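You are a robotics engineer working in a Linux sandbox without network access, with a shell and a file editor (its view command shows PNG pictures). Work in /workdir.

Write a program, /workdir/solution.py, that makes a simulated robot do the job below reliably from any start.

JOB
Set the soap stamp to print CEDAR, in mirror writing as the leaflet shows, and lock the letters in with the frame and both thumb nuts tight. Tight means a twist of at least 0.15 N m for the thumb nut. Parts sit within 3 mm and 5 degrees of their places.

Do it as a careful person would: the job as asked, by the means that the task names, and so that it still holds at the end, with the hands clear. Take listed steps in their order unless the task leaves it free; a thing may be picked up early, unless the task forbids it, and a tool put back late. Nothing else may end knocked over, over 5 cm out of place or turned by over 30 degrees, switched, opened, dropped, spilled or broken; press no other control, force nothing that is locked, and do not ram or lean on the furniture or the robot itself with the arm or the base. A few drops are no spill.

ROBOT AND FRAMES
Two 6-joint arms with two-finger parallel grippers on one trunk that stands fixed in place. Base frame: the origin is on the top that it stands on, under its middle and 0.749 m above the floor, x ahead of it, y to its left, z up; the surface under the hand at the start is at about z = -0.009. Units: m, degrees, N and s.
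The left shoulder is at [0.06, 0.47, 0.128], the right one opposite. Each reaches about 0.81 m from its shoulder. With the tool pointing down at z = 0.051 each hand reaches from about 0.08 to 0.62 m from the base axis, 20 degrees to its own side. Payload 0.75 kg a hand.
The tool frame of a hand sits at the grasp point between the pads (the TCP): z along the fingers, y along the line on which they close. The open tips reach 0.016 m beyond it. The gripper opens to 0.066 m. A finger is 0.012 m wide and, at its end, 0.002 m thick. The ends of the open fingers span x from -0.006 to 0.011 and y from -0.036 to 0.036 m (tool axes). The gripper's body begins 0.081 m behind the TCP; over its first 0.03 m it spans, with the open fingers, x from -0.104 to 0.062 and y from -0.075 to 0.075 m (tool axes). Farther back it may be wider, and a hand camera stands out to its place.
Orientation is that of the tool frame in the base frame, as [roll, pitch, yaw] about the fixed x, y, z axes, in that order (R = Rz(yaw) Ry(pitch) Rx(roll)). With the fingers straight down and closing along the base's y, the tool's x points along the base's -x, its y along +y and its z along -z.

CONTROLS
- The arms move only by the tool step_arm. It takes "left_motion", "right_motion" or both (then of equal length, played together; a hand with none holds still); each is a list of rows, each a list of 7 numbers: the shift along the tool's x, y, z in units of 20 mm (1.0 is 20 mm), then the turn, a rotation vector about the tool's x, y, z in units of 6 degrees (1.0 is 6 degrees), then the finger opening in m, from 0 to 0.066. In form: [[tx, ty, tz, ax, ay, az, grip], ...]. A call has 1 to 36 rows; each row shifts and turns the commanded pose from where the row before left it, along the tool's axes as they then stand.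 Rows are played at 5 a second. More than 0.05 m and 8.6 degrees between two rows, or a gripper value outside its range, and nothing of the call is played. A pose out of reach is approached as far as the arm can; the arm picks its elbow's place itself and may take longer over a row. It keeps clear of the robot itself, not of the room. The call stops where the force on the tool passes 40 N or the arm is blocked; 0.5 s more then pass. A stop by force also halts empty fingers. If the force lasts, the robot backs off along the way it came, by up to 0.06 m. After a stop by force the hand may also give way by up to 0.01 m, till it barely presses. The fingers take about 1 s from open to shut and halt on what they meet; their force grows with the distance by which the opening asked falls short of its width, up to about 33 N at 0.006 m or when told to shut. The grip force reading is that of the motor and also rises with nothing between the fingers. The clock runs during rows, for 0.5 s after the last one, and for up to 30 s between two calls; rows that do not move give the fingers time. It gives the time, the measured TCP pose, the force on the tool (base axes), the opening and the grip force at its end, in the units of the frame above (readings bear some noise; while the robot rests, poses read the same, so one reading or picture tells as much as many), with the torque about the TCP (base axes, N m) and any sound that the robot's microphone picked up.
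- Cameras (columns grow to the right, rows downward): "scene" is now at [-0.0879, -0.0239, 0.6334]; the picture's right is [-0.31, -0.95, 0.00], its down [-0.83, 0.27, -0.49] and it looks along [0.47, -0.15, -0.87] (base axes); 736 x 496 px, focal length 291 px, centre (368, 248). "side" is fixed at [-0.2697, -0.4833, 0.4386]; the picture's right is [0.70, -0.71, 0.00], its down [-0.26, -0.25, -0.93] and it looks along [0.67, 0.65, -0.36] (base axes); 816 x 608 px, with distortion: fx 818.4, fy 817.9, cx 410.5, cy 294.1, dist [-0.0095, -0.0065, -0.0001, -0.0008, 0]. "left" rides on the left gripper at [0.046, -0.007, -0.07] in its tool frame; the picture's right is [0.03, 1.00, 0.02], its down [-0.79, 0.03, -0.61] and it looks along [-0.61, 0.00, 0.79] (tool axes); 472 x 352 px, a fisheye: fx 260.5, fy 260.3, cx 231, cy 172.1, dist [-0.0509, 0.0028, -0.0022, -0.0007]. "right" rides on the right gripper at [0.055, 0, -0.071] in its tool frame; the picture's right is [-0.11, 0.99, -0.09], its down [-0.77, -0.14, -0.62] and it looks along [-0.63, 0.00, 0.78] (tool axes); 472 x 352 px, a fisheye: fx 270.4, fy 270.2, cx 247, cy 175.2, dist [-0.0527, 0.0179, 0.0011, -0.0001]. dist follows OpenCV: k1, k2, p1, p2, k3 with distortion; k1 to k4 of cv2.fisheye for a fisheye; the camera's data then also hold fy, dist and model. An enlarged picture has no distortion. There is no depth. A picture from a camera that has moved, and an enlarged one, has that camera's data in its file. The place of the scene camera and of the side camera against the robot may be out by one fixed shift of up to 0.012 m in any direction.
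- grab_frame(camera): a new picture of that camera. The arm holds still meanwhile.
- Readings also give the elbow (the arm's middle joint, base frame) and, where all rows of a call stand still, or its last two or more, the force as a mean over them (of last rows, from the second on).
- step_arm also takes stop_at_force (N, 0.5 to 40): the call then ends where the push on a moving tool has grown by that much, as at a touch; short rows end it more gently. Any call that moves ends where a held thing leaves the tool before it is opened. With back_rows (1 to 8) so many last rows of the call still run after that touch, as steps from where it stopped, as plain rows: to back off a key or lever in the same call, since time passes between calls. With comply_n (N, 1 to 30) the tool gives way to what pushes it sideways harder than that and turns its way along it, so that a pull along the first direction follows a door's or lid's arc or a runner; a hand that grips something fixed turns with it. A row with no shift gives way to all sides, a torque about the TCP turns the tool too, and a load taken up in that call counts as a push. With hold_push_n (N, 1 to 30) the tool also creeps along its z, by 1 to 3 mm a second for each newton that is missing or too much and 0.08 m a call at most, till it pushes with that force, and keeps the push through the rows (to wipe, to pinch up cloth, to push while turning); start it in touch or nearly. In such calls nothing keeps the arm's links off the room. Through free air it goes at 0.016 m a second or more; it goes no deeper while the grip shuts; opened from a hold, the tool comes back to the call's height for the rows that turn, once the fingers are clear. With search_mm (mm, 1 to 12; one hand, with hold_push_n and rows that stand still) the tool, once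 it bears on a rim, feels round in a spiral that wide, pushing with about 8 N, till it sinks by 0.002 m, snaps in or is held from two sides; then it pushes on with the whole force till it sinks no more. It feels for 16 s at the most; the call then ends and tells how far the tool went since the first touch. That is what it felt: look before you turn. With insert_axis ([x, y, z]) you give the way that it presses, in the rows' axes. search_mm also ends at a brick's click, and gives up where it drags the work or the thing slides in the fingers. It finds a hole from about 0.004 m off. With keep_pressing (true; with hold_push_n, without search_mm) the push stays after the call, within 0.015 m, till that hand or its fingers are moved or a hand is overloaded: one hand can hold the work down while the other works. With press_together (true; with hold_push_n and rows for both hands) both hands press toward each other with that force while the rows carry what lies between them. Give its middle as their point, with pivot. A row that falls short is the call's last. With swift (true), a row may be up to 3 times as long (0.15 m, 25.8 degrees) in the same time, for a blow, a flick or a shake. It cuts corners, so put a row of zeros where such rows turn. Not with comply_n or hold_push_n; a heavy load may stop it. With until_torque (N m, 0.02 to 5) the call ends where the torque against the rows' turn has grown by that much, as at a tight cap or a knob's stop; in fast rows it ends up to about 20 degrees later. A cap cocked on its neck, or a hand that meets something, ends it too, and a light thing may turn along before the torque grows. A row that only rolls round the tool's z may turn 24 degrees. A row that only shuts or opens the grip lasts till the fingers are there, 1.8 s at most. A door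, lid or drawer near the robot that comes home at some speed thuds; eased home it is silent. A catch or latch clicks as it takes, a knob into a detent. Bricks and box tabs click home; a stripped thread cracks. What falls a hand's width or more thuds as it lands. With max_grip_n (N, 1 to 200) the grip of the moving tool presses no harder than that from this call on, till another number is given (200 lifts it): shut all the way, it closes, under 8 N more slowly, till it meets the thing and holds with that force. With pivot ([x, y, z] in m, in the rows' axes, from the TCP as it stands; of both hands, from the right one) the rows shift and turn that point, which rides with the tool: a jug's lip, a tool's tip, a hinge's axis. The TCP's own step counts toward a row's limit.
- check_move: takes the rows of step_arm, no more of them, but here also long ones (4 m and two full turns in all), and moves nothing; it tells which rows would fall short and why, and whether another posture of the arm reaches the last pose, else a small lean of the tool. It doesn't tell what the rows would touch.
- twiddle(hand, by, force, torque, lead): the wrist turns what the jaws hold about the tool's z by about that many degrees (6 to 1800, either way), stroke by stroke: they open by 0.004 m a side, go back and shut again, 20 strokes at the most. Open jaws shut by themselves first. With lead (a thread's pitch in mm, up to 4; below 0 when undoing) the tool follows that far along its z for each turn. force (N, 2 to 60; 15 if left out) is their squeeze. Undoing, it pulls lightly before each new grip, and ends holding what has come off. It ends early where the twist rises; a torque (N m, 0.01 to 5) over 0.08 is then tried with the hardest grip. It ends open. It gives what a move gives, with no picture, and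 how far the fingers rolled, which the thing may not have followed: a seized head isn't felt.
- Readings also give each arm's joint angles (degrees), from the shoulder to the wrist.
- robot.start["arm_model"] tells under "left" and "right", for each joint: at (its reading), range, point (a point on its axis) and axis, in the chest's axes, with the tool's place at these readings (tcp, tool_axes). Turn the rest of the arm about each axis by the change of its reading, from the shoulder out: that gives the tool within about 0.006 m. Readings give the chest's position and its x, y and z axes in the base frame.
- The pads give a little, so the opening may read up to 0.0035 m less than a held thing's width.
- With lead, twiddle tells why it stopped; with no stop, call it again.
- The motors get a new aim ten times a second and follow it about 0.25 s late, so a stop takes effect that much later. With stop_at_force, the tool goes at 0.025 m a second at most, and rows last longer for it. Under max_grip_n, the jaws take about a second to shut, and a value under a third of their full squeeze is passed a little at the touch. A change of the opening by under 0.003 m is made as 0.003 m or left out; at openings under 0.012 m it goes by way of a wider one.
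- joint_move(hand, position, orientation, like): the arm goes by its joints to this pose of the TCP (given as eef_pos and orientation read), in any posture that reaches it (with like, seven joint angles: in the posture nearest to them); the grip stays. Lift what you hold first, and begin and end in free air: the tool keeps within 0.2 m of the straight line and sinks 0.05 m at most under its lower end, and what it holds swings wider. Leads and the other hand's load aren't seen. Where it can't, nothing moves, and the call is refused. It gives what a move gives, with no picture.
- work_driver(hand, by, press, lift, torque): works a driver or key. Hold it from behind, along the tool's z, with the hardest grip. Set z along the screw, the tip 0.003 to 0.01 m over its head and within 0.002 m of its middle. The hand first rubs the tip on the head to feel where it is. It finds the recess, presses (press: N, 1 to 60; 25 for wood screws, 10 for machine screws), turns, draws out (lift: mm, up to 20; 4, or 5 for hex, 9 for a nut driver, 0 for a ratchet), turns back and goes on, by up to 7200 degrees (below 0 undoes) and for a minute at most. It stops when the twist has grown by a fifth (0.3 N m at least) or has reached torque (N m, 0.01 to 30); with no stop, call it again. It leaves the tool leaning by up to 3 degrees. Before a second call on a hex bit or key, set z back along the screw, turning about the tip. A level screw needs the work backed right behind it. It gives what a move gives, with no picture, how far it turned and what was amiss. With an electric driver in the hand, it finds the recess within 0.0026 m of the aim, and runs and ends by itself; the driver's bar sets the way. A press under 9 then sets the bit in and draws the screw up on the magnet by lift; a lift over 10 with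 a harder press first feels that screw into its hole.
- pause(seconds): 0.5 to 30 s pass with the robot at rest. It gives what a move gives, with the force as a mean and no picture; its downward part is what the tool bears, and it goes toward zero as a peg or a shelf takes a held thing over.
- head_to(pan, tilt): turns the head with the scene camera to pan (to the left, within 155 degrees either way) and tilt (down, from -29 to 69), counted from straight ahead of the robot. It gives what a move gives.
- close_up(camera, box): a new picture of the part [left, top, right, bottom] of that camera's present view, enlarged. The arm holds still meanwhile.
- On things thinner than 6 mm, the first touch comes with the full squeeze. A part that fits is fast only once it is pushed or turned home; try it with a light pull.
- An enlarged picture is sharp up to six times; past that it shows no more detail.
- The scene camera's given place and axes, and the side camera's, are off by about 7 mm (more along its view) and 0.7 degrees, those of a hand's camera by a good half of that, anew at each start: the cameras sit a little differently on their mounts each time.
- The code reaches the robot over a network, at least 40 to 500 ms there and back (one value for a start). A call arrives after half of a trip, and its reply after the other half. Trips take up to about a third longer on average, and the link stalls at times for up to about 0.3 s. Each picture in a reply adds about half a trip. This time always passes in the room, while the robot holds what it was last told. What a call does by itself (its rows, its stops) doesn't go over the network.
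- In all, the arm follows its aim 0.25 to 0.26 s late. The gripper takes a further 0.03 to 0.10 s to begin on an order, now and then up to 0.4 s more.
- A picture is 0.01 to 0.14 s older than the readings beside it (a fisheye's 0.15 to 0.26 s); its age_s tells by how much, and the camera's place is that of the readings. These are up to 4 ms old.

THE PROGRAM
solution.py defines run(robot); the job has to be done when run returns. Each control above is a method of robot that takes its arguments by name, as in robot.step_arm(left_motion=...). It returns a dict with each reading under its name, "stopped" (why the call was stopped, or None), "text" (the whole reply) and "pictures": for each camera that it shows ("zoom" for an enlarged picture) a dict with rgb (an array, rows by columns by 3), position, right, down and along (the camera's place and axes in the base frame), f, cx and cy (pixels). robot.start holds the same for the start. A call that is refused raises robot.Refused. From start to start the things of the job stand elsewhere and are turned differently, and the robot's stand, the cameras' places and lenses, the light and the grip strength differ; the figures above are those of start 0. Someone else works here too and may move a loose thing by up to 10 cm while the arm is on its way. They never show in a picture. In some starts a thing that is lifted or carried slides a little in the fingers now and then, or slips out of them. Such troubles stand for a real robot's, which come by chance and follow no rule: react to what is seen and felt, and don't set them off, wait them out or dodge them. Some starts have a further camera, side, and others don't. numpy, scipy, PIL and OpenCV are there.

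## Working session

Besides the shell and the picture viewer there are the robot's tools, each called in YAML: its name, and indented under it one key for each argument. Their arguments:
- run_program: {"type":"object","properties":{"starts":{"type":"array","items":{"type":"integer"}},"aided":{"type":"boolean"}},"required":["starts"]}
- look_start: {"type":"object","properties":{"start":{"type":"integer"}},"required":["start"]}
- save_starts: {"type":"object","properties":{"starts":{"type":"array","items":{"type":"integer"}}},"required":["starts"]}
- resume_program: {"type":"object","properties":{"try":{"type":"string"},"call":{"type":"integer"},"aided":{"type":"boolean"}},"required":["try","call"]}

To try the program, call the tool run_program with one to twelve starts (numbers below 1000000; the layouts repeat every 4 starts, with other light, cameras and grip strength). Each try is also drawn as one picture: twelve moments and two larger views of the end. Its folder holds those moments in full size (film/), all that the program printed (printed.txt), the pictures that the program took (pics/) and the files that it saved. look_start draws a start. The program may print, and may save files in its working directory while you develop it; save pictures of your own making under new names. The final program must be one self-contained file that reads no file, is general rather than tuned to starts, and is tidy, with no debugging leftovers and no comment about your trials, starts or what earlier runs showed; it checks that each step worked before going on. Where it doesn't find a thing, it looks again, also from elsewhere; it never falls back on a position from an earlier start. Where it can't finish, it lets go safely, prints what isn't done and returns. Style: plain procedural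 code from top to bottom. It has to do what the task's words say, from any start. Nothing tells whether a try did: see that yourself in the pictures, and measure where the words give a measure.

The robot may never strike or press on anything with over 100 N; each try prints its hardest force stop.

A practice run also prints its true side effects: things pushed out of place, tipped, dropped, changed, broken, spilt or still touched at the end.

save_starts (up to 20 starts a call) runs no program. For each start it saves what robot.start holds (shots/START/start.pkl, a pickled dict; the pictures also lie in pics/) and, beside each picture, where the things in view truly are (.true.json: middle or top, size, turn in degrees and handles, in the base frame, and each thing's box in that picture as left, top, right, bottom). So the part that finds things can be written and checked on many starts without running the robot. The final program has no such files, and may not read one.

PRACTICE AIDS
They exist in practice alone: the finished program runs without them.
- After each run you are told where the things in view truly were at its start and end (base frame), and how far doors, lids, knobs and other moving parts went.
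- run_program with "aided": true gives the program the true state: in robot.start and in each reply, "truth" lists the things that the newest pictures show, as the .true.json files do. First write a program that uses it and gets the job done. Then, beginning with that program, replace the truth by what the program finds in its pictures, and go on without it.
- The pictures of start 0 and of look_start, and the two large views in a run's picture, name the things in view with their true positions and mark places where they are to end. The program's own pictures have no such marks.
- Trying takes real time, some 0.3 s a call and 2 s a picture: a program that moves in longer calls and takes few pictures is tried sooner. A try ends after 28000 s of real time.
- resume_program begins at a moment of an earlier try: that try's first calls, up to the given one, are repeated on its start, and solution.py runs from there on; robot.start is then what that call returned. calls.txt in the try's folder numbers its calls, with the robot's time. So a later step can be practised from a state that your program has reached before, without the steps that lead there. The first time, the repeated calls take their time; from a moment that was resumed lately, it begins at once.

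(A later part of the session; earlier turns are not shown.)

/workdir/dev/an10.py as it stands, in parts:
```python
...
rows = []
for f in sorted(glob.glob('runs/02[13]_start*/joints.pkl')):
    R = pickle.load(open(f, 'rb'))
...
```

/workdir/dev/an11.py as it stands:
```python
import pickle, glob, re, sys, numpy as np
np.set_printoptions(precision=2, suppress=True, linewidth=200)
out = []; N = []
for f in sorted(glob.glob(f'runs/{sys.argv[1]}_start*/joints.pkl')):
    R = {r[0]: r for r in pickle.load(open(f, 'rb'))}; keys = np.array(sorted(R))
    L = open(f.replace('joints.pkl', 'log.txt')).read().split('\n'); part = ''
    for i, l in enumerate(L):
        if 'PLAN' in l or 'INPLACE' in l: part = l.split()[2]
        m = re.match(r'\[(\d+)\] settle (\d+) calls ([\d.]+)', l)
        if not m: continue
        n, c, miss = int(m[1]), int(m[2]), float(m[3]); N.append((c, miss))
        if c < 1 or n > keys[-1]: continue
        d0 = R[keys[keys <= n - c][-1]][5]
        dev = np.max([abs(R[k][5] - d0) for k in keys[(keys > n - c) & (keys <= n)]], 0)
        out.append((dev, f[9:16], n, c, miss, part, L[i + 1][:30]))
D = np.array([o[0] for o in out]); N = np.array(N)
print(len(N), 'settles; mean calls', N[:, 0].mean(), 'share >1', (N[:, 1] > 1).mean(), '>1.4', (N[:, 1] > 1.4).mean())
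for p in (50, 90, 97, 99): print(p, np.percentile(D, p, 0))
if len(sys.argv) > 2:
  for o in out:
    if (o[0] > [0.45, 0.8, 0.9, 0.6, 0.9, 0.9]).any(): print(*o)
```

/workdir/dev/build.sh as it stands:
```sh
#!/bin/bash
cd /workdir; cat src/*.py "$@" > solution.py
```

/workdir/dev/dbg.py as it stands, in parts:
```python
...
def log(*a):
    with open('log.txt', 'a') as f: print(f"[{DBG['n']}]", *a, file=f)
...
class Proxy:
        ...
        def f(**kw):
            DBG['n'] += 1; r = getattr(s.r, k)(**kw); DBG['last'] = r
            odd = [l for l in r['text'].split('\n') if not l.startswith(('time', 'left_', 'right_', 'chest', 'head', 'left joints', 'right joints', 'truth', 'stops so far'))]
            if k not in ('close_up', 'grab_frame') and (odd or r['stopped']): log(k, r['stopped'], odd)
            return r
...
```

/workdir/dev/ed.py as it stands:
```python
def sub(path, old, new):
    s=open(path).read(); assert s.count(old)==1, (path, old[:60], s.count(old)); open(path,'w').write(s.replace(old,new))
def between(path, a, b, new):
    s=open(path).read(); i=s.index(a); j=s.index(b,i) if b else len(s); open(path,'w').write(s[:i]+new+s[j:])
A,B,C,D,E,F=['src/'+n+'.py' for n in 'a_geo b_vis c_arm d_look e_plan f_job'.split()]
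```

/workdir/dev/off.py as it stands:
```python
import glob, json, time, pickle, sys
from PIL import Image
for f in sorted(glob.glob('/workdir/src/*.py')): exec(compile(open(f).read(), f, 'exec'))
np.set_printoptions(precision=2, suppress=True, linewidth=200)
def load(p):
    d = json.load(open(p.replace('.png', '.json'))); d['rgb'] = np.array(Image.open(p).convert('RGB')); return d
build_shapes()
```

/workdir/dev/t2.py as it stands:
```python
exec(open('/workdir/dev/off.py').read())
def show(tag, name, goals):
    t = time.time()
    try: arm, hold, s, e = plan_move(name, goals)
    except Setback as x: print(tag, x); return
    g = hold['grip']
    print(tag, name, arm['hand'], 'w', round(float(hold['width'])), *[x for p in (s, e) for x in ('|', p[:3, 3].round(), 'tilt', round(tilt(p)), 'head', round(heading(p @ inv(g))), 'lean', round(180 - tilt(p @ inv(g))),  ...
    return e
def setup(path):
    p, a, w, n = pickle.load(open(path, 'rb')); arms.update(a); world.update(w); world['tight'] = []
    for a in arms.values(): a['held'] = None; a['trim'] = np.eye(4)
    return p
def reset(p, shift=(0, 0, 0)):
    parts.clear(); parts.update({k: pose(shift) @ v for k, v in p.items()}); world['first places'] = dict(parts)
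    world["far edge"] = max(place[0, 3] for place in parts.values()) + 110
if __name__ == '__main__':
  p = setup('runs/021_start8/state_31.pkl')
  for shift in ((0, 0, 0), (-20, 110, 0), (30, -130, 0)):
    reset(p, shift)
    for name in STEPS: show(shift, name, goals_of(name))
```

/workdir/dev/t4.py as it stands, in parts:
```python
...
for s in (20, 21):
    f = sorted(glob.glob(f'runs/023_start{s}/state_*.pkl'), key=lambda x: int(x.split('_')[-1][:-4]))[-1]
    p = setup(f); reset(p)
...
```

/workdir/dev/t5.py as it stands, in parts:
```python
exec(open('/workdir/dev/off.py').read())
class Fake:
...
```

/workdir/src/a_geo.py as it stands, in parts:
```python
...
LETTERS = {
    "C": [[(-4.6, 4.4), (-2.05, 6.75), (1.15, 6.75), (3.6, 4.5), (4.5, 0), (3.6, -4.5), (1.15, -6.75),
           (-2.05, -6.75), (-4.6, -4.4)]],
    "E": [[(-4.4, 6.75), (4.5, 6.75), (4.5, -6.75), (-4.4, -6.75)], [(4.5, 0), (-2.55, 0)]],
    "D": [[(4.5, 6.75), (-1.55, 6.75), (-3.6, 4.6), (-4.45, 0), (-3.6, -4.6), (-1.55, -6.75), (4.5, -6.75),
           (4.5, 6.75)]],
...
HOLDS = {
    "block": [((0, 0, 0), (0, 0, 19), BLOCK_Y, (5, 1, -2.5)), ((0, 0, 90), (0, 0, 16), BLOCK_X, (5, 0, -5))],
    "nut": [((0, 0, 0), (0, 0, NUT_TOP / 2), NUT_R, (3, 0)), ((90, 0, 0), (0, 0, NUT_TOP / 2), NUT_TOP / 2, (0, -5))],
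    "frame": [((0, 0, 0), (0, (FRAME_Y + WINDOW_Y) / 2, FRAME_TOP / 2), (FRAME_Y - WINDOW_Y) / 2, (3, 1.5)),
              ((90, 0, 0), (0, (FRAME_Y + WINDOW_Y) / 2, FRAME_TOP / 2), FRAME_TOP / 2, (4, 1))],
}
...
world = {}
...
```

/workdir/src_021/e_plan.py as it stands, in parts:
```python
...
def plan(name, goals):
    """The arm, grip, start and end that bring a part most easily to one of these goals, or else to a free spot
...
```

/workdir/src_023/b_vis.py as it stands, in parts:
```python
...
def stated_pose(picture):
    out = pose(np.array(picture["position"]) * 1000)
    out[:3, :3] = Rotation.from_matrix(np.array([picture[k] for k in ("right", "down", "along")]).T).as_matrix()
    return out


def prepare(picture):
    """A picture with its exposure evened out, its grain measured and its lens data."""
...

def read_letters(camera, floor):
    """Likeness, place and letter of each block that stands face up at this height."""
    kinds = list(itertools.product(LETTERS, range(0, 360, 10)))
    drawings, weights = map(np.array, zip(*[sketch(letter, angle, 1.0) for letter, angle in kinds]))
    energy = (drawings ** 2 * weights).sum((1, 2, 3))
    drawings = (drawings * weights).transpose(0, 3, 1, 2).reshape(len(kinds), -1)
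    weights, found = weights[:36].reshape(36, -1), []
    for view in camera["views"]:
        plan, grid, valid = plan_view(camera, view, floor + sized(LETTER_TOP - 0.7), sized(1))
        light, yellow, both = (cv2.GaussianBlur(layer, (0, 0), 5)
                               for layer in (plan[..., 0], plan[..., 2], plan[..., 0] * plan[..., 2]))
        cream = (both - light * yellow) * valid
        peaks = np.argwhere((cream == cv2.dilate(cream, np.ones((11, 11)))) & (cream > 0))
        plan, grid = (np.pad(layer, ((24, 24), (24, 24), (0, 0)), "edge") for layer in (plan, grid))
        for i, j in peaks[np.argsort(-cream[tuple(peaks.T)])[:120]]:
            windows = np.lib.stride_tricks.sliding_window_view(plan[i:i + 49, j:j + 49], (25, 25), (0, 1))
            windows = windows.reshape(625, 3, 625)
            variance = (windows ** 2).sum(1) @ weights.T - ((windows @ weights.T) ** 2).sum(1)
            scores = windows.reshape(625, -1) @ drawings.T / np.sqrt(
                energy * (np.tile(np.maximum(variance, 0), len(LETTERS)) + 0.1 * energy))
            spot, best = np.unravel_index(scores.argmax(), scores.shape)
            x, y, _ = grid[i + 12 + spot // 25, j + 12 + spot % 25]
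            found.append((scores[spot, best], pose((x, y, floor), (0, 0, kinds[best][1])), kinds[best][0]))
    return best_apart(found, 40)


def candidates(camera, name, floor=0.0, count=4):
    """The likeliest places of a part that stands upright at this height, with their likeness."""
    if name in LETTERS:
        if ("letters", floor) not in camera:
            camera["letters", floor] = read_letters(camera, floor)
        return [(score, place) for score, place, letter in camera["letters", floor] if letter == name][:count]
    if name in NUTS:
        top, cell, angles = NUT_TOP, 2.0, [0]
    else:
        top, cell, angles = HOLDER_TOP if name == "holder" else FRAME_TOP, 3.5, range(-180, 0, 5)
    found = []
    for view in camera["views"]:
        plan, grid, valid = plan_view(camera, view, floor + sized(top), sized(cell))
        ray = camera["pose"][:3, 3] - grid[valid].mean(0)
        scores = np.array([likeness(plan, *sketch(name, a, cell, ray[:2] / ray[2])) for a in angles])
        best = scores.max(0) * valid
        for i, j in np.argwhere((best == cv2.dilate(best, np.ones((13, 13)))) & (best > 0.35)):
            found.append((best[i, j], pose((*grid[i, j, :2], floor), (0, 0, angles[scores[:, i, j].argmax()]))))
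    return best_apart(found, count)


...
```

```bash
cd /workdir && cat > dev/t6.py <<'EOF'
exec(open('/workdir/dev/off.py').read())
import inspect as ins, os
src = open('src/b_vis.py').read(); src = src[src.index('def read_letters'):src.index('def candidates')]
a = src.index('        light, yellow, both'); b = src.index('        peaks =')
new = src[:a] + '''        fine = plan - cv2.GaussianBlur(plan, (0, 0), 2)
        cream = cv2.GaussianBlur(fine[..., 0] * np.clip(fine[..., 0], -abs(3 * fine[..., 2]), abs(3 * fine[..., 2])), (0, 0), 5) * valid
''' + src[b:]
exec(new.replace('def read_letters', 'def read2'))
new = src[:a] + '''        fine = plan[..., 0] - cv2.GaussianBlur(plan[..., 0], (0, 0), 2)
        cream = cv2.GaussianBlur(fine ** 2, (0, 0), 5) * valid
''' + src[b:]
exec(new.replace('def read_letters', 'def read3'))
for d in sorted(glob.glob('runs/02[13]_start*')):
    fs = sorted(glob.glob(d + '/pics/*.png')); k = [i for i, f in enumerate(fs) if f.endswith('scene.png')][1]
    p, a, w, n = pickle.load(open(sorted(glob.glob(d + '/state_*'))[0], 'rb')); world['scale'] = w['scale']
    cam = {'pose': stated_pose(load(fs[k])), 'views': [prepare(load(f)) for f in fs[k + 2:k + 6]], 'fingers': []}
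    out = []
    for fn in (read_letters, read2, read3):
        r = fn(cam, 0.0); out.append(np.array([max([s for s, p, l in r if l == L and p[0, 3] < 450] + [0]) for L in LETTERS]))
    print(d[5:], out[0], 'diff', (out[1] - out[0]).min().round(2), (out[1] - out[0]).max().round(2), (out[2] - out[0]).min().round(2), (out[2] - out[0]).max().round(2))
EOF
python3 dev/t6.py
```

```text
021_start10 [0.79 0.77 0.8  0.82 0.81 0.79 0.77 0.74] diff 0.0 0.0 0.0 0.0
021_start11 [0.78 0.82 0.79 0.82 0.84 0.81 0.77 0.78] diff 0.0 0.0 0.0 0.0
021_start12 [0.8  0.73 0.81 0.83 0.81 0.79 0.81 0.78] diff 0.0 0.0 0.0 0.0
021_start13 [0.73 0.81 0.77 0.81 0.79 0.79 0.74 0.78] diff 0.0 0.0 0.0 0.0
021_start14 [0.76 0.75 0.82 0.84 0.82 0.79 0.82 0.73] diff 0.0 0.0 0.0 0.0
021_start15 [0.76 0.8  0.78 0.77 0.77 0.8  0.78 0.74] diff 0.0 0.0 0.0 0.0
021_start8 [0.77 0.68 0.79 0.82 0.81 0.81 0.79 0.8 ] diff 0.0 0.0 0.0 0.0
021_start9 [0.77 0.82 0.8  0.82 0.79 0.8  0.83 0.8 ] diff 0.0 0.0 0.0 0.0
023_start20 [0.77 0.78 0.82 0.84 0.83 0.78 0.81 0.8 ] diff 0.0 0.0 0.0 0.0
023_start21 [0.79 0.83 0.74 0.78 0.48 0.79 0.73 0.76] diff 0.0 0.31 0.0 0.31
023_start22 [0.72 0.7  0.78 0.75 0.78 0.79 0.78 0.73] diff 0.0 0.0 0.0 0.0
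023_start23 [0.73 0.72 0.82 0.74 0.78 0.82 0.8  0.68] diff 0.0 0.0 0.0 0.0
023_start24 [0.77 0.73 0.84 0.86 0.84 0.79 0.76 0.81] diff 0.0 0.0 0.0 0.0
023_start25 [0.73 0.76 0.7  0.84 0.75 0.77 0.78 0.77] diff 0.0 0.02 0.0 0.02
023_start26 [0.8  0.79 0.83 0.81 0.83 0.81 0.82 0.75] diff 0.0 0.0 0.0 0.0
023_start27 [0.78 0.76 0.84 0.84 0.8  0.84 0.82 0.79] diff 0.0 0.0 0.0 0.0
```

```bash
cd /workdir && python3 - <<'EOF'
exec(open('dev/ed.py').read())
between(B, '        light, yellow, both', '        plan, grid = (np.pad', '''        fine = plan[..., 0] - cv2.GaussianBlur(plan[..., 0], (0, 0), 2)
        detail = cv2.GaussianBlur(fine ** 2, (0, 0), 5) * valid
        peaks = np.argwhere((detail == cv2.dilate(detail, np.ones((11, 11)))) & (detail > 0))
''')
sub(B, '-cream[tuple', '-detail[tuple')
EOF
cat > dev/sum.sh <<'EOF'
#!/bin/bash
# sum.sh run : steps, setbacks and holder drift of each try
for d in runs/$1_start*; do echo -n "${d#*start}: "; grep -E "DONE|do_step setback|survey setback|clear_hands setback|   stamp|DEBUG|CHECKPOINT|LOWER False|HOLDS False" $d/log.txt | python3 -c "
import sys, re
best = None
for l in sys.stdin:
    n = l.split(']')[0][1:]; w = l.split()
    if w[1] == 'stamp':
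        v = [float(x) for x in re.findall(r'-?\d+\.\d*', l)]; best = max(best or v, v)
    elif w[1] == 'CHECKPOINT':
        if best and (best[0] < 0.75 or max(map(abs, best[1:])) > 1): print(f'({best[0]} {best[1]:.1f} {best[2]:.1f} {best[3]:.1f})', end=' ')
        best = None
    elif w[1] == 'DONE': print(''.join(w[2:-2]) + ('' if w[-2] == 'True' else '?') + ':' + w[-1], end=' ')
    else: print(w[1][:6] + '@' + n, end=' ')
print()"; done
EOF
chmod +x dev/sum.sh; python3 dev/lint.py | grep -v "unused local"; rm -rf src_024; cp -r src src_024; dev/build.sh dev/dbg.py; python3 dev/t2.py | grep nut | cut -c1-170
```

```text
unused globals set()
1868 lines
(0, 0, 0) nut 1 left w 28 | [399. 152.   0.] tilt 0 head 40 lean 0 eff 0.1 | [285.  87.  37.] tilt 0 head 101 lean 0 eff 0.1 final 1.8 s
(0, 0, 0) nut 2 right w 28 | [ 345. -157.    0.] tilt 0 head -60 lean 0 eff 0.1 | [249. -35.  37.] tilt 0 head -79 lean 0 eff 0.1 final 1.8 s
(-20, 110, 0) nut 1 left w 28 | [379. 262.   0.] tilt 0 head 40 lean 0 eff 0.1 | [265. 197.  37.] tilt 0 head 101 lean 0 eff 0.1 final 1.9 s
(-20, 110, 0) nut 2 right w 28 | [325. -47.   0.] tilt 0 head -60 lean 0 eff 0.1 | [229.  75.  37.] tilt 0 head -79 lean 0 eff 1.9 final 1.5 s
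(30, -130, 0) nut 1 left w 28 | [429.  22.   0.] tilt 0 head 140 lean 12 eff 2.2 | [377. -14.   0.] tilt 0 head 90 lean 12 eff 2.2  9.0 s
(30, -130, 0) nut 2 right w 28 | [ 375. -287.    0.] tilt 0 head -60 lean 0 eff 0.1 | [ 279. -165.   37.] tilt 0 head -79 lean 0 eff 0.1 final 1.9 s
```

run_program:
  starts: [28,29,30,31,32,33,34,35,37,41]

```text
start 28: the program ran to its end; ended at 929 s after 467 calls; force stops 0; side effects: none; picture: runs/024_start28/film.png
truly, at the start (base frame, m): stamp type holder middle [0.281, 0.026, 0.019], turned -107.0 degrees; letter r block middle [0.31, 0.158, 0.017], turned -57.0 degrees; letter a block middle [0.265, -0.122, 0.017], turned 119.0 degrees; letter d block middle [0.256, -0.176, 0.017], turned 78.0 degrees; letter e block middle [0.37, 0.213, 0.017], turned 83.0 degrees; letter c block middle [0.327, -0.139, 0.017], turned 162.0 degrees; keeper frame middle [0.377, 0.002, 0.01], turned 91.0 degrees; thumb nut middle [0.417, 0.154, 0.006], turned 110.0 degrees; thumb nut middle [0.359, -0.161, 0.006], turned -36.0 degrees; letter m block middle [0.31, -0.188, 0.017], turned -99.0 degrees; letter t block middle [0.361, 0.155, 0.017], turned -99.0 degrees; letter l block middle [0.304, 0.223, 0.017], turned -98.0 degrees; soap stamp kit board middle [0.332, 0.015, -0.001], turned -99.0 degrees; leaflet middle [0.606, 0.051, 0.124], turned -98.0 degrees
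truly, at the end (base frame, m): stamp type holder middle [0.281, 0.026, 0.019], turned -107.0 degrees; letter r block middle [0.292, 0.063, 0.03], turned -107.0 degrees; letter a block middle [0.287, 0.043, 0.03], turned -107.0 degrees; letter d block middle [0.281, 0.025, 0.03], turned -107.0 degrees; letter e block middle [0.275, 0.007, 0.03], turned -107.0 degrees; letter c block middle [0.27, -0.011, 0.03], turned -107.0 degrees; keeper frame middle [0.281, 0.027, 0.026], turned 73.0 degrees; thumb nut middle [0.3, 0.088, 0.035], turned 116.0 degrees; thumb nut middle [0.263, -0.036, 0.035], turned -130.0 degrees; letter l block middle [0.304, 0.223, 0.017], turned -98.0 degrees; letter m block middle [0.31, -0.188, 0.017], turned -99.0 degrees; letter t block middle [0.361, 0.155, 0.017], turned -99.0 degrees
Setback: C is not where it was
The stamp is set to CEDAR, with the frame on and both nuts tight.
calls 467 real 997 cpu 58

start 29: the program ran to its end; ended at 1520 s after 655 calls; force stops 0; side effects: none; picture: runs/024_start29/film.png
truly, at the start (base frame, m): stamp type holder middle [0.253, 0.128, 0.021], turned -98.0 degrees; letter r block middle [0.272, -0.016, 0.019], turned 74.0 degrees; letter a block middle [0.244, 0.229, 0.019], turned 59.0 degrees; letter d block middle [0.306, 0.287, 0.019], turned 2.0 degrees; letter e block middle [0.267, -0.052, 0.019], turned -21.0 degrees; letter c block middle [0.348, 0.012, 0.019], turned -168.0 degrees; keeper frame middle [0.357, 0.129, 0.014], turned 89.0 degrees; thumb nut middle [0.353, 0.283, 0.009], turned -70.0 degrees; thumb nut middle [0.408, 0.011, 0.009], turned -127.0 degrees; letter m block middle [0.344, -0.05, 0.019], turned -83.0 degrees; letter t block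 middle [0.308, 0.249, 0.019], turned -83.0 degrees; letter l block middle [0.23, 0.292, 0.019], turned -83.0 degrees; soap stamp kit board middle [0.314, 0.124, 0.003], turned -83.0 degrees; leaflet middle [0.597, 0.15, 0.128], turned -89.0 degrees
truly, at the end (base frame, m): stamp type holder middle [0.254, 0.127, 0.021], turned -99.0 degrees; letter r block middle [0.259, 0.159, 0.031], turned -99.0 degrees; letter a block middle [0.257, 0.143, 0.031], turned -99.0 degrees; letter d block middle [0.254, 0.127, 0.031], turned -99.0 degrees; letter e block middle [0.251, 0.11, 0.031], turned -99.0 degrees; letter c block middle [0.249, 0.094, 0.031], turned -99.0 degrees; keeper frame middle [0.254, 0.127, 0.027], turned 81.0 degrees; thumb nut middle [0.263, 0.183, 0.035], turned 63.0 degrees; thumb nut middle [0.245, 0.071, 0.035], turned 13.0 degrees; letter l block middle [0.23, 0.292, 0.019], turned -83.0 degrees; letter t block middle [0.308, 0.249, 0.019], turned -83.0 degrees; soap stamp kit board middle [0.314, 0.123, 0.003], turned -83.0 degrees; letter m block middle [0.344, -0.051, 0.019], turned -83.0 degrees; leaflet middle [0.597, 0.15, 0.128], turned -89.0 degrees
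Setback: E slipped out of the fingers
Setback: R slipped out of the fingers
The stamp is set to CEDAR, with the frame on and both nuts tight.
calls 655 real 1562 cpu 82

start 30: the program ran to its end; ended at 1027 s after 485 calls; force stops 0; side effects: none; picture: runs/024_start30/film.png
truly, at the start (base frame, m): stamp type holder middle [0.228, 0.082, 0.021], turned -78.0 degrees; letter r block middle [0.25, -0.029, 0.02], turned -24.0 degrees; letter a block middle [0.213, 0.232, 0.02], turned -156.0 degrees; letter d block middle [0.24, -0.075, 0.02], turned 151.0 degrees; letter e block middle [0.287, 0.282, 0.02], turned -45.0 degrees; letter c block middle [0.316, -0.037, 0.02], turned -34.0 degrees; keeper frame middle [0.335, 0.1, 0.013], turned -92.0 degrees; thumb nut middle [0.347, 0.241, 0.009], turned 154.0 degrees; thumb nut middle [0.385, -0.041, 0.009], turned -154.0 degrees; letter m block middle [0.311, -0.095, 0.02], turned -84.0 degrees; soap stamp kit board middle [0.283, 0.093, 0.002], turned -84.0 degrees; letter t block middle [0.277, 0.228, 0.02], turned -84.0 degrees; letter l block middle [0.201, 0.276, 0.02], turned -84.0 degrees; leaflet middle [0.541, 0.176, 0.127], turned -85.0 degrees
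truly, at the end (base frame, m): stamp type holder middle [0.228, 0.082, 0.021], turned -78.0 degrees; letter r block middle [0.221, 0.118, 0.033], turned -78.0 degrees; letter a block middle [0.224, 0.1, 0.033], turned -78.0 degrees; letter d block middle [0.228, 0.081, 0.033], turned -78.0 degrees; letter e block middle [0.232, 0.063, 0.033], turned -78.0 degrees; letter c block middle [0.235, 0.044, 0.033], turned -78.0 degrees; keeper frame middle [0.228, 0.082, 0.029], turned -79.0 degrees; thumb nut middle [0.215, 0.146, 0.038], turned 47.0 degrees; thumb nut middle [0.241, 0.019, 0.038], turned 7.0 degrees; letter l block middle [0.201, 0.276, 0.02], turned -84.0 degrees; letter t block middle [0.277, 0.228, 0.02], turned -84.0 degrees; letter m block middle [0.311, -0.095, 0.02], turned -84.0 degrees; leaflet middle [0.541, 0.176, 0.127], turned -85.0 degrees; soap stamp kit board middle [0.283, 0.093, 0.002], turned -84.0 degrees
The stamp is set to CEDAR, with the frame on and both nuts tight.
calls 485 real 1050 cpu 54

start 31: the program ran to its end; ended at 1311 s after 607 calls; force stops 0; side effects: none; picture: runs/024_start31/film.png
truly, at the start (base frame, m): stamp type holder middle [0.302, -0.005, 0.018], turned -99.0 degrees; letter r block middle [0.324, 0.126, 0.017], turned -129.0 degrees; letter a block middle [0.277, -0.18, 0.017], turned -142.0 degrees; letter d block middle [0.36, -0.132, 0.017], turned -109.0 degrees; letter e block middle [0.287, -0.117, 0.017], turned 3.0 degrees; letter c block middle [0.392, 0.173, 0.017], turned -168.0 degrees; keeper frame middle [0.4, -0.003, 0.01], turned 80.0 degrees; thumb nut middle [0.432, 0.14, 0.005], turned 129.0 degrees; thumb nut middle [0.4, -0.16, 0.005], turned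 11.0 degrees; letter t block middle [0.375, 0.132, 0.017], turned -96.0 degrees; soap stamp kit board middle [0.354, 0.001, -0.002], turned -96.0 degrees; letter l block middle [0.316, 0.193, 0.017], turned -96.0 degrees; letter m block middle [0.342, -0.186, 0.017], turned -96.0 degrees; leaflet middle [0.614, -0.002, 0.123], turned -93.0 degrees
truly, at the end (base frame, m): stamp type holder middle [0.302, -0.005, 0.018], turned -100.0 degrees; letter r block middle [0.308, 0.032, 0.029], turned -100.0 degrees; letter a block middle [0.305, 0.013, 0.029], turned -100.0 degrees; letter d block middle [0.302, -0.006, 0.029], turned -100.0 degrees; letter e block middle [0.299, -0.024, 0.029], turned -100.0 degrees; letter c block middle [0.296, -0.043, 0.029], turned -100.0 degrees; keeper frame middle [0.302, -0.004, 0.025], turned -100.0 degrees; thumb nut middle [0.313, 0.059, 0.035], turned -150.0 degrees; thumb nut middle [0.291, -0.068, 0.035], turned -13.0 degrees; letter l block middle [0.316, 0.193, 0.017], turned -96.0 degrees; letter m block middle [0.342, -0.186, 0.017], turned -96.0 degrees; letter t block middle [0.375, 0.132, 0.017], turned -96.0 degrees
Setback: frame slipped out of the fingers
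Setback: nut 2 does not sit right in the fingers
The stamp is set to CEDAR, with the frame on and both nuts tight.
calls 607 real 1326 cpu 68

start 32: the program ran to its end; ended at 1255 s after 553 calls; force stops 0; side effects: none; picture: runs/024_start32/film.png
truly, at the start (base frame, m): stamp type holder middle [0.281, 0.026, 0.019], turned -107.0 degrees; letter r block middle [0.31, 0.158, 0.017], turned -57.0 degrees; letter a block middle [0.265, -0.122, 0.017], turned 119.0 degrees; letter d block middle [0.256, -0.176, 0.017], turned 78.0 degrees; letter e block middle [0.37, 0.213, 0.017], turned 83.0 degrees; letter c block middle [0.327, -0.139, 0.017], turned 162.0 degrees; keeper frame middle [0.377, 0.002, 0.01], turned 91.0 degrees; thumb nut middle [0.417, 0.154, 0.006], turned 110.0 degrees; thumb nut middle [0.359, -0.161, 0.006], turned -36.0 degrees; letter t block middle [0.361, 0.155, 0.017], turned -99.0 degrees; letter m block middle [0.31, -0.188, 0.017], turned -99.0 degrees; letter l block middle [0.304, 0.223, 0.017], turned -98.0 degrees; soap stamp kit board middle [0.332, 0.015, -0.001], turned -99.0 degrees; leaflet middle [0.606, 0.051, 0.124], turned -98.0 degrees
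truly, at the end (base frame, m): stamp type holder middle [0.282, 0.026, 0.019], turned -107.0 degrees; letter r block middle [0.293, 0.063, 0.03], turned -107.0 degrees; letter a block middle [0.287, 0.043, 0.03], turned -107.0 degrees; letter d block middle [0.282, 0.025, 0.03], turned -107.0 degrees; letter e block middle [0.276, 0.007, 0.03], turned -107.0 degrees; letter c block middle [0.27, -0.011, 0.03], turned -107.0 degrees; keeper frame middle [0.281, 0.025, 0.026], turned 73.0 degrees; thumb nut middle [0.301, 0.088, 0.035], turned 124.0 degrees; thumb nut middle [0.263, -0.036, 0.035], turned -123.0 degrees; letter l block middle [0.304, 0.223, 0.017], turned -98.0 degrees; letter m block middle [0.31, -0.188, 0.017], turned -99.0 degrees; letter t block middle [0.361, 0.155, 0.017], turned -99.0 degrees
Setback: frame slipped out of the fingers
The stamp is set to CEDAR, with the frame on and both nuts tight.
calls 553 real 1207 cpu 58

start 33: the program ran to its end; ended at 1164 s after 498 calls; force stops 0; side effects: none; picture: runs/024_start33/film.png
truly, at the start (base frame, m): stamp type holder middle [0.253, 0.128, 0.021], turned -98.0 degrees; letter r block middle [0.272, -0.016, 0.019], turned 74.0 degrees; letter a block middle [0.244, 0.229, 0.019], turned 59.0 degrees; letter d block middle [0.306, 0.287, 0.019], turned 2.0 degrees; letter e block middle [0.267, -0.052, 0.019], turned -21.0 degrees; letter c block middle [0.348, 0.012, 0.019], turned -168.0 degrees; keeper frame middle [0.357, 0.129, 0.014], turned 89.0 degrees; thumb nut middle [0.353, 0.283, 0.009], turned -70.0 degrees; thumb nut middle [0.408, 0.012, 0.009], turned -127.0 degrees; letter m block middle [0.344, -0.05, 0.019], turned -83.0 degrees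; letter t block middle [0.307, 0.25, 0.019], turned -83.0 degrees; letter l block middle [0.23, 0.292, 0.019], turned -83.0 degrees; soap stamp kit board middle [0.314, 0.124, 0.003], turned -83.0 degrees; leaflet middle [0.597, 0.15, 0.128], turned -89.0 degrees
truly, at the end (base frame, m): stamp type holder middle [0.252, 0.128, 0.021], turned -99.0 degrees; letter r block middle [0.257, 0.161, 0.031], turned -99.0 degrees; letter a block middle [0.255, 0.144, 0.031], turned -99.0 degrees; letter d block middle [0.252, 0.128, 0.031], turned -99.0 degrees; letter e block middle [0.25, 0.112, 0.031], turned -99.0 degrees; letter c block middle [0.246, 0.096, 0.031], turned -99.0 degrees; keeper frame middle [0.252, 0.128, 0.027], turned 80.0 degrees; thumb nut middle [0.261, 0.184, 0.035], turned 61.0 degrees; thumb nut middle [0.243, 0.072, 0.035], turned 16.0 degrees; letter l block middle [0.23, 0.292, 0.019], turned -83.0 degrees; letter t block middle [0.308, 0.249, 0.019], turned -83.0 degrees; soap stamp kit board middle [0.314, 0.124, 0.003], turned -83.0 degrees; letter m block middle [0.344, -0.05, 0.019], turned -83.0 degrees; leaflet middle [0.597, 0.15, 0.128], turned -89.0 degrees
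Setback: A slipped out of the fingers
Setback: holder is not where it was
The stamp is set to CEDAR, with the frame on and both nuts tight.
calls 498 real 1195 cpu 62

start 34: the program ran to its end; ended at 1126 s after 519 calls; force stops 0; side effects: none; picture: runs/024_start34/film.png
truly, at the start (base frame, m): stamp type holder middle [0.228, 0.082, 0.021], turned -78.0 degrees; letter r block middle [0.25, -0.029, 0.02], turned -24.0 degrees; letter a block middle [0.213, 0.232, 0.02], turned -156.0 degrees; letter d block middle [0.24, -0.075, 0.02], turned 151.0 degrees; letter e block middle [0.287, 0.282, 0.02], turned -45.0 degrees; letter c block middle [0.316, -0.037, 0.02], turned -34.0 degrees; keeper frame middle [0.335, 0.1, 0.013], turned -92.0 degrees; thumb nut middle [0.347, 0.241, 0.009], turned 154.0 degrees; thumb nut middle [0.385, -0.041, 0.009], turned -154.0 degrees; letter m block middle [0.311, -0.095, 0.02], turned -84.0 degrees; soap stamp kit board middle [0.283, 0.093, 0.002], turned -84.0 degrees; letter t block middle [0.277, 0.228, 0.02], turned -84.0 degrees; leaflet middle [0.541, 0.176, 0.127], turned -85.0 degrees; letter l block middle [0.201, 0.276, 0.02], turned -84.0 degrees
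truly, at the end (base frame, m): stamp type holder middle [0.229, 0.082, 0.021], turned -78.0 degrees; letter r block middle [0.221, 0.119, 0.033], turned -79.0 degrees; letter a block middle [0.225, 0.1, 0.033], turned -78.0 degrees; letter d block middle [0.229, 0.081, 0.033], turned -78.0 degrees; letter e block middle [0.233, 0.063, 0.033], turned -78.0 degrees; letter c block middle [0.237, 0.044, 0.033], turned -78.0 degrees; keeper frame middle [0.229, 0.082, 0.029], turned -78.0 degrees; thumb nut middle [0.215, 0.145, 0.038], turned 43.0 degrees; thumb nut middle [0.242, 0.019, 0.038], turned -8.0 degrees; letter l block middle [0.201, 0.275, 0.02], turned -84.0 degrees; letter t block middle [0.277, 0.228, 0.02], turned -84.0 degrees; letter m block middle [0.311, -0.095, 0.02], turned -84.0 degrees; soap stamp kit board middle [0.283, 0.093, 0.002], turned -84.0 degrees; leaflet middle [0.541, 0.176, 0.127], turned -85.0 degrees
Setback: E is not where it was
The stamp is set to CEDAR, with the frame on and both nuts tight.
calls 519 real 1122 cpu 55

start 35: the program ran to its end; ended at 1155 s after 520 calls; force stops 0; side effects: none; picture: runs/024_start35/film.png
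truly, at the start (base frame, m): stamp type holder middle [0.302, -0.005, 0.018], turned -99.0 degrees; letter r block middle [0.324, 0.126, 0.017], turned -129.0 degrees; letter a block middle [0.277, -0.18, 0.017], turned -142.0 degrees; letter d block middle [0.36, -0.132, 0.017], turned -109.0 degrees; letter e block middle [0.287, -0.117, 0.017], turned 3.0 degrees; letter c block middle [0.392, 0.173, 0.017], turned -168.0 degrees; keeper frame middle [0.4, -0.003, 0.01], turned 80.0 degrees; thumb nut middle [0.432, 0.14, 0.005], turned 129.0 degrees; thumb nut middle [0.4, -0.16, 0.005], turned 11.0 degrees; letter t block middle [0.375, 0.132, 0.017], turned -96.0 degrees; letter m block middle [0.342, -0.186, 0.017], turned -96.0 degrees; letter l block middle [0.315, 0.193, 0.017], turned -96.0 degrees; soap stamp kit board middle [0.354, 0.001, -0.002], turned -96.0 degrees; leaflet middle [0.614, -0.002, 0.123], turned -93.0 degrees
truly, at the end (base frame, m): stamp type holder middle [0.302, -0.005, 0.018], turned -100.0 degrees; letter r block middle [0.308, 0.031, 0.029], turned -99.0 degrees; letter a block middle [0.304, 0.013, 0.029], turned -99.0 degrees; letter d block middle [0.302, -0.006, 0.029], turned -99.0 degrees; letter e block middle [0.298, -0.024, 0.029], turned -99.0 degrees; letter c block middle [0.296, -0.043, 0.029], turned -99.0 degrees; keeper frame middle [0.301, -0.006, 0.025], turned -100.0 degrees; thumb nut middle [0.312, 0.058, 0.035], turned -151.0 degrees; thumb nut middle [0.291, -0.069, 0.035], turned -17.0 degrees; letter l block middle [0.315, 0.193, 0.017], turned -96.0 degrees; letter m block middle [0.342, -0.186, 0.017], turned -96.0 degrees; letter t block middle [0.375, 0.132, 0.017], turned -96.0 degrees
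Setback: C is not where it was
The stamp is set to CEDAR, with the frame on and both nuts tight.
calls 520 real 1171 cpu 59

start 37: the program ran to its end; ended at 1081 s after 460 calls; force stops 0; side effects: none; picture: runs/024_start37/film.png
truly, at the start (base frame, m): stamp type holder middle [0.253, 0.128, 0.021], turned -98.0 degrees; letter r block middle [0.272, -0.016, 0.019], turned 74.0 degrees; letter a block middle [0.244, 0.229, 0.019], turned 59.0 degrees; letter d block middle [0.306, 0.287, 0.019], turned 2.0 degrees; letter e block middle [0.267, -0.052, 0.019], turned -21.0 degrees; letter c block middle [0.348, 0.012, 0.019], turned -168.0 degrees; keeper frame middle [0.357, 0.129, 0.014], turned 89.0 degrees; thumb nut middle [0.353, 0.283, 0.009], turned -70.0 degrees; thumb nut middle [0.408, 0.011, 0.009], turned -127.0 degrees; letter m block middle [0.344, -0.05, 0.019], turned -83.0 degrees; soap stamp kit board middle [0.314, 0.124, 0.003], turned -83.0 degrees; letter t block middle [0.308, 0.249, 0.019], turned -83.0 degrees; letter l block middle [0.23, 0.292, 0.019], turned -83.0 degrees; leaflet middle [0.597, 0.15, 0.128], turned -89.0 degrees
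truly, at the end (base frame, m): stamp type holder middle [0.253, 0.128, 0.021], turned -98.0 degrees; letter r block middle [0.257, 0.16, 0.031], turned -99.0 degrees; letter a block middle [0.255, 0.143, 0.031], turned -99.0 degrees; letter d block middle [0.253, 0.127, 0.031], turned -99.0 degrees; letter e block middle [0.25, 0.111, 0.031], turned -99.0 degrees; letter c block middle [0.248, 0.095, 0.031], turned -99.0 degrees; keeper frame middle [0.253, 0.128, 0.027], turned 82.0 degrees; thumb nut middle [0.261, 0.184, 0.035], turned 61.0 degrees; thumb nut middle [0.245, 0.072, 0.035], turned 14.0 degrees; letter l block middle [0.23, 0.291, 0.019], turned -83.0 degrees; letter t block middle [0.308, 0.249, 0.019], turned -83.0 degrees; soap stamp kit board middle [0.315, 0.123, 0.003], turned -83.0 degrees; letter m block middle [0.344, -0.051, 0.019], turned -83.0 degrees; leaflet middle [0.597, 0.15, 0.128], turned -89.0 degrees
The stamp is set to CEDAR, with the frame on and both nuts tight.
calls 460 real 1157 cpu 53

start 41: the program ran to its end; ended at 1011 s after 438 calls; force stops 0; side effects: none; picture: runs/024_start41/film.png
truly, at the start (base frame, m): stamp type holder middle [0.253, 0.128, 0.021], turned -98.0 degrees; letter r block middle [0.272, -0.016, 0.019], turned 74.0 degrees; letter a block middle [0.244, 0.229, 0.019], turned 59.0 degrees; letter d block middle [0.306, 0.287, 0.019], turned 2.0 degrees; letter e block middle [0.267, -0.052, 0.019], turned -21.0 degrees; letter c block middle [0.348, 0.012, 0.019], turned -168.0 degrees; keeper frame middle [0.357, 0.129, 0.014], turned 89.0 degrees; thumb nut middle [0.353, 0.283, 0.009], turned -70.0 degrees; thumb nut middle [0.408, 0.011, 0.009], turned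 -127.0 degrees; letter m block middle [0.344, -0.05, 0.019], turned -83.0 degrees; soap stamp kit board middle [0.314, 0.124, 0.003], turned -83.0 degrees; letter t block middle [0.308, 0.249, 0.019], turned -83.0 degrees; letter l block middle [0.23, 0.292, 0.019], turned -83.0 degrees; leaflet middle [0.597, 0.15, 0.128], turned -89.0 degrees
truly, at the end (base frame, m): stamp type holder middle [0.252, 0.129, 0.021], turned -98.0 degrees; letter r block middle [0.256, 0.161, 0.031], turned -99.0 degrees; letter a block middle [0.254, 0.145, 0.031], turned -99.0 degrees; letter d block middle [0.252, 0.129, 0.031], turned -99.0 degrees; letter e block middle [0.249, 0.112, 0.031], turned -99.0 degrees; letter c block middle [0.247, 0.096, 0.031], turned -100.0 degrees; keeper frame middle [0.251, 0.128, 0.027], turned 82.0 degrees; thumb nut middle [0.26, 0.184, 0.035], turned 63.0 degrees; thumb nut middle [0.244, 0.073, 0.035], turned 22.0 degrees; letter l block middle [0.23, 0.292, 0.019], turned -83.0 degrees; letter t block middle [0.308, 0.249, 0.019], turned -83.0 degrees; soap stamp kit board middle [0.314, 0.124, 0.003], turned -83.0 degrees; letter m block middle [0.344, -0.05, 0.019], turned -83.0 degrees; leaflet middle [0.597, 0.15, 0.128], turned -89.0 degrees
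The stamp is set to CEDAR, with the frame on and both nuts tight.
calls 438 real 1055 cpu 53
```

```bash
cd /workdir; dev/sum.sh 024; python3 dev/an11.py 024 | head -1; cat > dev/tw.py <<'EOF'
import glob, re, sys
for f in sorted(glob.glob(f'runs/{sys.argv[1]}_start*/log.txt')):
    out, cur, gap = [], [], None
    for l in open(f):
        w = l.split()
        if w[1] == 'roll' and float(w[2]) < 7: cur.append(float(w[3]))
        if w[1] == 'NUT': gap = w[3]
        if w[1] == 'TWIST': out.append(f"{'T' if w[3] == 'True' else 'f'}{len(cur)}:{sum(cur[-3:]) / 3:.2f}"); cur = []
        if w[1] == 'DONE' and w[2] == 'nut': out.append(f'gap {gap} |')
    print(f[9:-8], *out)
EOF
python3 dev/tw.py 023; python3 dev/tw.py 024
```

```text
28: do_ste@33 C:35 E:36 D:34 A:36 R:28 frame:37 nut1:89 nut2:86 
29: C:29 do_ste@76 E?:19 E:27 D:37 A:35 do_ste@247 R:29 LOWER@315 frame:37 nut1:142 (0.71 -0.8 0.1 -0.5) HOLDS@520 nut2:164 (0.82 1.1 0.8 -0.1) 
30: C:32 E:27 D:35 A:29 R:29 frame:30 nut1:95 HOLDS@376 nut2:133 
31: C:30 E:36 D:36 A:40 R:40 do_ste@243 LOWER@284 frame:47 nut1:118 do_ste@454 nut2:128 
32: C:36 E:42 D:34 A:39 R:41 do_ste@261 frame:38 nut1:116 nut2:107 
33: C:28 E:30 D:34 do_ste@142 A:33 R:28 frame:37 do_ste@296 nut1:68 nut2:116 
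34: C:42 do_ste@82 E:35 D:30 A:29 R:39 frame:38 nut1:116 nut2:99 
35: do_ste@33 C:36 E:42 D:42 A:39 R:32 LOWER@281 frame:42 nut1:95 nut2:106 
37: C:27 E:28 D:36 A:36 R:36 frame:27 nut1:118 nut2:86 
41: C:28 E:28 D:30 A:35 R:28 frame:32 nut1:104 (0.91 -0.2 -1.0 1.0) nut2:78 
920 settles; mean calls 1.3630434782608696 share >1 0.03804347826086957 >1.4 0.0010869565217391304
start20 f9:0.14 f9:0.16 f9:0.12 T3:0.34 T3:0.31 gap 0.61 | T3:0.27 T4:0.26 gap 0.9 |
start21 T3:0.28 T3:0.25 gap 0.67 | T7:0.32 f9:0.22 T9:0.25 gap 0.4 |
start22 T5:0.26 T5:0.26 gap 1.01 | T3:0.26 T3:0.30 gap 0.19 |
start23 T6:0.26 T8:0.28 gap 0.18 | T7:0.30 T7:0.31 gap 0.48 |
start24 T3:0.36 T3:0.34 gap 0.6 | T7:0.26 T6:0.30 gap 0.64 |
start25 T4:0.27 T3:0.26 gap 0.07 | f9:0.03 T9:0.26 T8:0.26 gap 0.05 |
start26 f9:0.18 T3:0.31 T3:0.38 gap 0.87 | T7:0.27 T7:0.25 gap 0.86 |
start27 T3:0.33 T3:0.29 gap 0.13 | T8:0.28 T7:0.26 gap 0.67 |
start28 T3:0.34 T3:0.27 gap 0.43 | T4:0.29 T3:0.31 gap 0.6 |
start29 f9:0.17 f9:0.13 T5:0.26 T5:0.27 gap 0.4 | f9:0.10 f9:0.13 T3:0.29 T3:0.31 gap 1.22 |
start30 T6:0.26 T7:0.31 gap 0.86 | T3:0.27 T4:0.29 gap 0.41 |
start31 f9:0.07 T3:0.26 T3:0.38 gap -0.02 | T6:0.25 f9:0.17 T7:0.32 gap 0.41 |
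start32 T9:0.27 T8:0.34 gap 0.37 | T9:0.27 T3:0.39 gap 0.5 |
start33 T4:0.26 T4:0.27 gap 0.28 | f9:0.24 T3:0.31 T3:0.33 gap 0.2 |
start34 T5:0.29 T6:0.25 gap 0.49 | T3:0.34 T3:0.39 gap 0.21 |
start35 T3:0.27 T3:0.32 gap 0.5 | T8:0.29 T7:0.26 gap 0.67 |
start37 f9:0.16 T6:0.31 f9:0.14 T5:0.26 gap 0.11 | T3:0.25 T3:0.32 gap -0.01 |
start41 T3:0.30 T4:0.26 gap 0.69 | T3:0.28 T3:0.29 gap 0.23 |
```

```bash
cd /workdir && cat > dev/tw2.py <<'EOF'
import glob, re, sys
for d in sys.argv[1:]:
    print(d); cur = []
    for l in open(f'runs/{d}/log.txt'):
        w = l.split()
        if w[1] == 'roll':
            if abs(float(w[2])) < 7: cur.append(f'{w[3]}/{w[4]}')
            else: print('  first', w[3], w[4])
        if w[1] == 'NUT': gap = w[3]
        if w[1] == 'TWIST': print('   ', gap, w[2], w[3][0], *cur); cur = []
EOF
python3 dev/tw2.py 024_start29 023_start20 024_start37 023_start25 024_start33
```

```text
024_start29
  first 0.01 0.27
    1.09 19 F 0.1/0.94 0.12/1.05 0.13/1.35 0.21/1.45 0.22/1.45 0.24/1.55 0.15/1.25 0.12/0.35 0.25/1.36
    1.29 20 F 0.06/0.71 0.12/0.6 0.23/1.3 0.27/1.8 0.17/1.6 0.21/1.41 0.17/1.01 0.12/1.11 0.11/0.81
    1.41 21 T 0.11/0.62 0.1/0.62 0.23/1.51 0.28/1.72 0.26/1.81
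    0.4 22 T 0.06/0.32 0.08/0.62 0.23/1.52 0.27/1.91 0.32/1.82
  first 0.01 -0.05
  first 0.01 0.53
    1.04 19 F 0.19/1.33 0.15/1.33 0.21/1.34 0.17/1.13 0.06/0.54 0.06/0.63 0.03/0.43 0.07/0.73 0.21/0.84
    1.21 20 F 0.26/1.64 0.21/1.74 0.22/0.95 0.27/1.64 0.13/1.04 0.1/0.75 0.12/0.84 0.1/1.14 0.17/0.84
    0.97 21 T 0.26/1.51 0.29/1.71 0.33/1.81
    1.22 22 T 0.23/1.59 0.36/2.01 0.34/1.6
023_start20
  first 0.0 0.48
    1.05 19 F 0.19/1.52 0.34/1.62 0.16/1.13 0.16/1.23 0.09/1.12 0.15/1.03 0.09/0.53 0.15/1.02 0.19/1.73
    0.79 20 F 0.22/1.9 0.3/1.7 0.22/1.8 0.19/1.61 0.18/1.41 0.16/1.0 0.12/0.6 0.12/1.2 0.23/1.91
    0.73 21 F 0.28/1.78 0.22/1.58 0.19/1.18 0.13/0.79 0.15/0.88 0.14/0.78 0.03/0.29 0.12/0.77 0.2/1.18
    0.82 22 T 0.35/2.15 0.34/2.24 0.34/2.05
    0.61 23 T 0.33/2.26 0.31/2.25 0.28/1.75
  first 0.02 -0.26
    0.35 19 T 0.26/-1.79 0.31/-2.0 0.25/-2.09
    0.9 20 T 0.21/-1.1 0.2/-1.3 0.29/-1.89 0.3/-1.8
024_start37
  first -0.01 0.05
    0.28 19 F 0.18/0.92 0.24/1.11 0.27/1.61 0.23/1.42 0.23/1.61 0.2/1.21 0.19/1.21 0.16/0.92 0.12/1.01
    0.08 20 T 0.01/0.05 0.18/1.16 0.15/0.85 0.31/2.05 0.23/1.15 0.38/1.75
    -0.09 21 F 0.08/0.21 0.12/0.41 0.2/0.62 0.22/1.32 0.29/1.62 0.2/1.21 0.17/0.92 0.16/0.81 0.1/0.81
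    0.11 22 T 0.0/0.26 0.07/0.36 0.22/1.16 0.24/1.55 0.31/1.75
  first 0.11 0.16
    0.25 19 T 0.29/1.85 0.23/1.86 0.23/1.55
    -0.01 20 T 0.27/1.55 0.34/2.05 0.34/2.15
023_start25
  first -0.05 0.27
    0.3 19 T 0.16/1.35 0.22/1.76 0.31/1.86 0.27/1.75
    0.07 20 T 0.18/1.71 0.27/2.02 0.32/2.12
  first 0.02 0.42
    1.05 19 F 0.0/0.09 0.06/0.58 -0.03/0.49 -0.02/0.49 -0.01/0.38 0.09/0.79 0.01/0.29 -0.03/0.19 0.1/0.59
    0.06 20 T 0.1/0.93 0.1/0.73 0.1/0.73 0.18/1.44 0.23/1.63 0.24/1.93 0.27/1.93 0.21/1.83 0.29/1.93
    0.05 21 T 0.03/0.49 0.11/0.69 0.0/0.19 0.09/0.69 0.15/1.09 0.24/1.39 0.25/1.89 0.28/1.69
024_start33
  first 0.09 0.23
    0.38 19 T 0.12/0.87 0.26/1.77 0.21/1.76 0.32/1.77
    0.28 20 T 0.18/1.05 0.23/1.35 0.23/1.14 0.34/1.63
  first -0.03 0.36
    0.02 19 F 0.26/1.53 0.22/1.52 0.24/1.72 0.27/1.61 0.19/0.92 0.15/0.82 0.21/0.83 0.32/1.53 0.18/1.22
    0.01 20 T 0.27/1.59 0.34/2.0 0.32/1.69
    0.2 21 T 0.3/2.21 0.36/2.31 0.33/2.11
```

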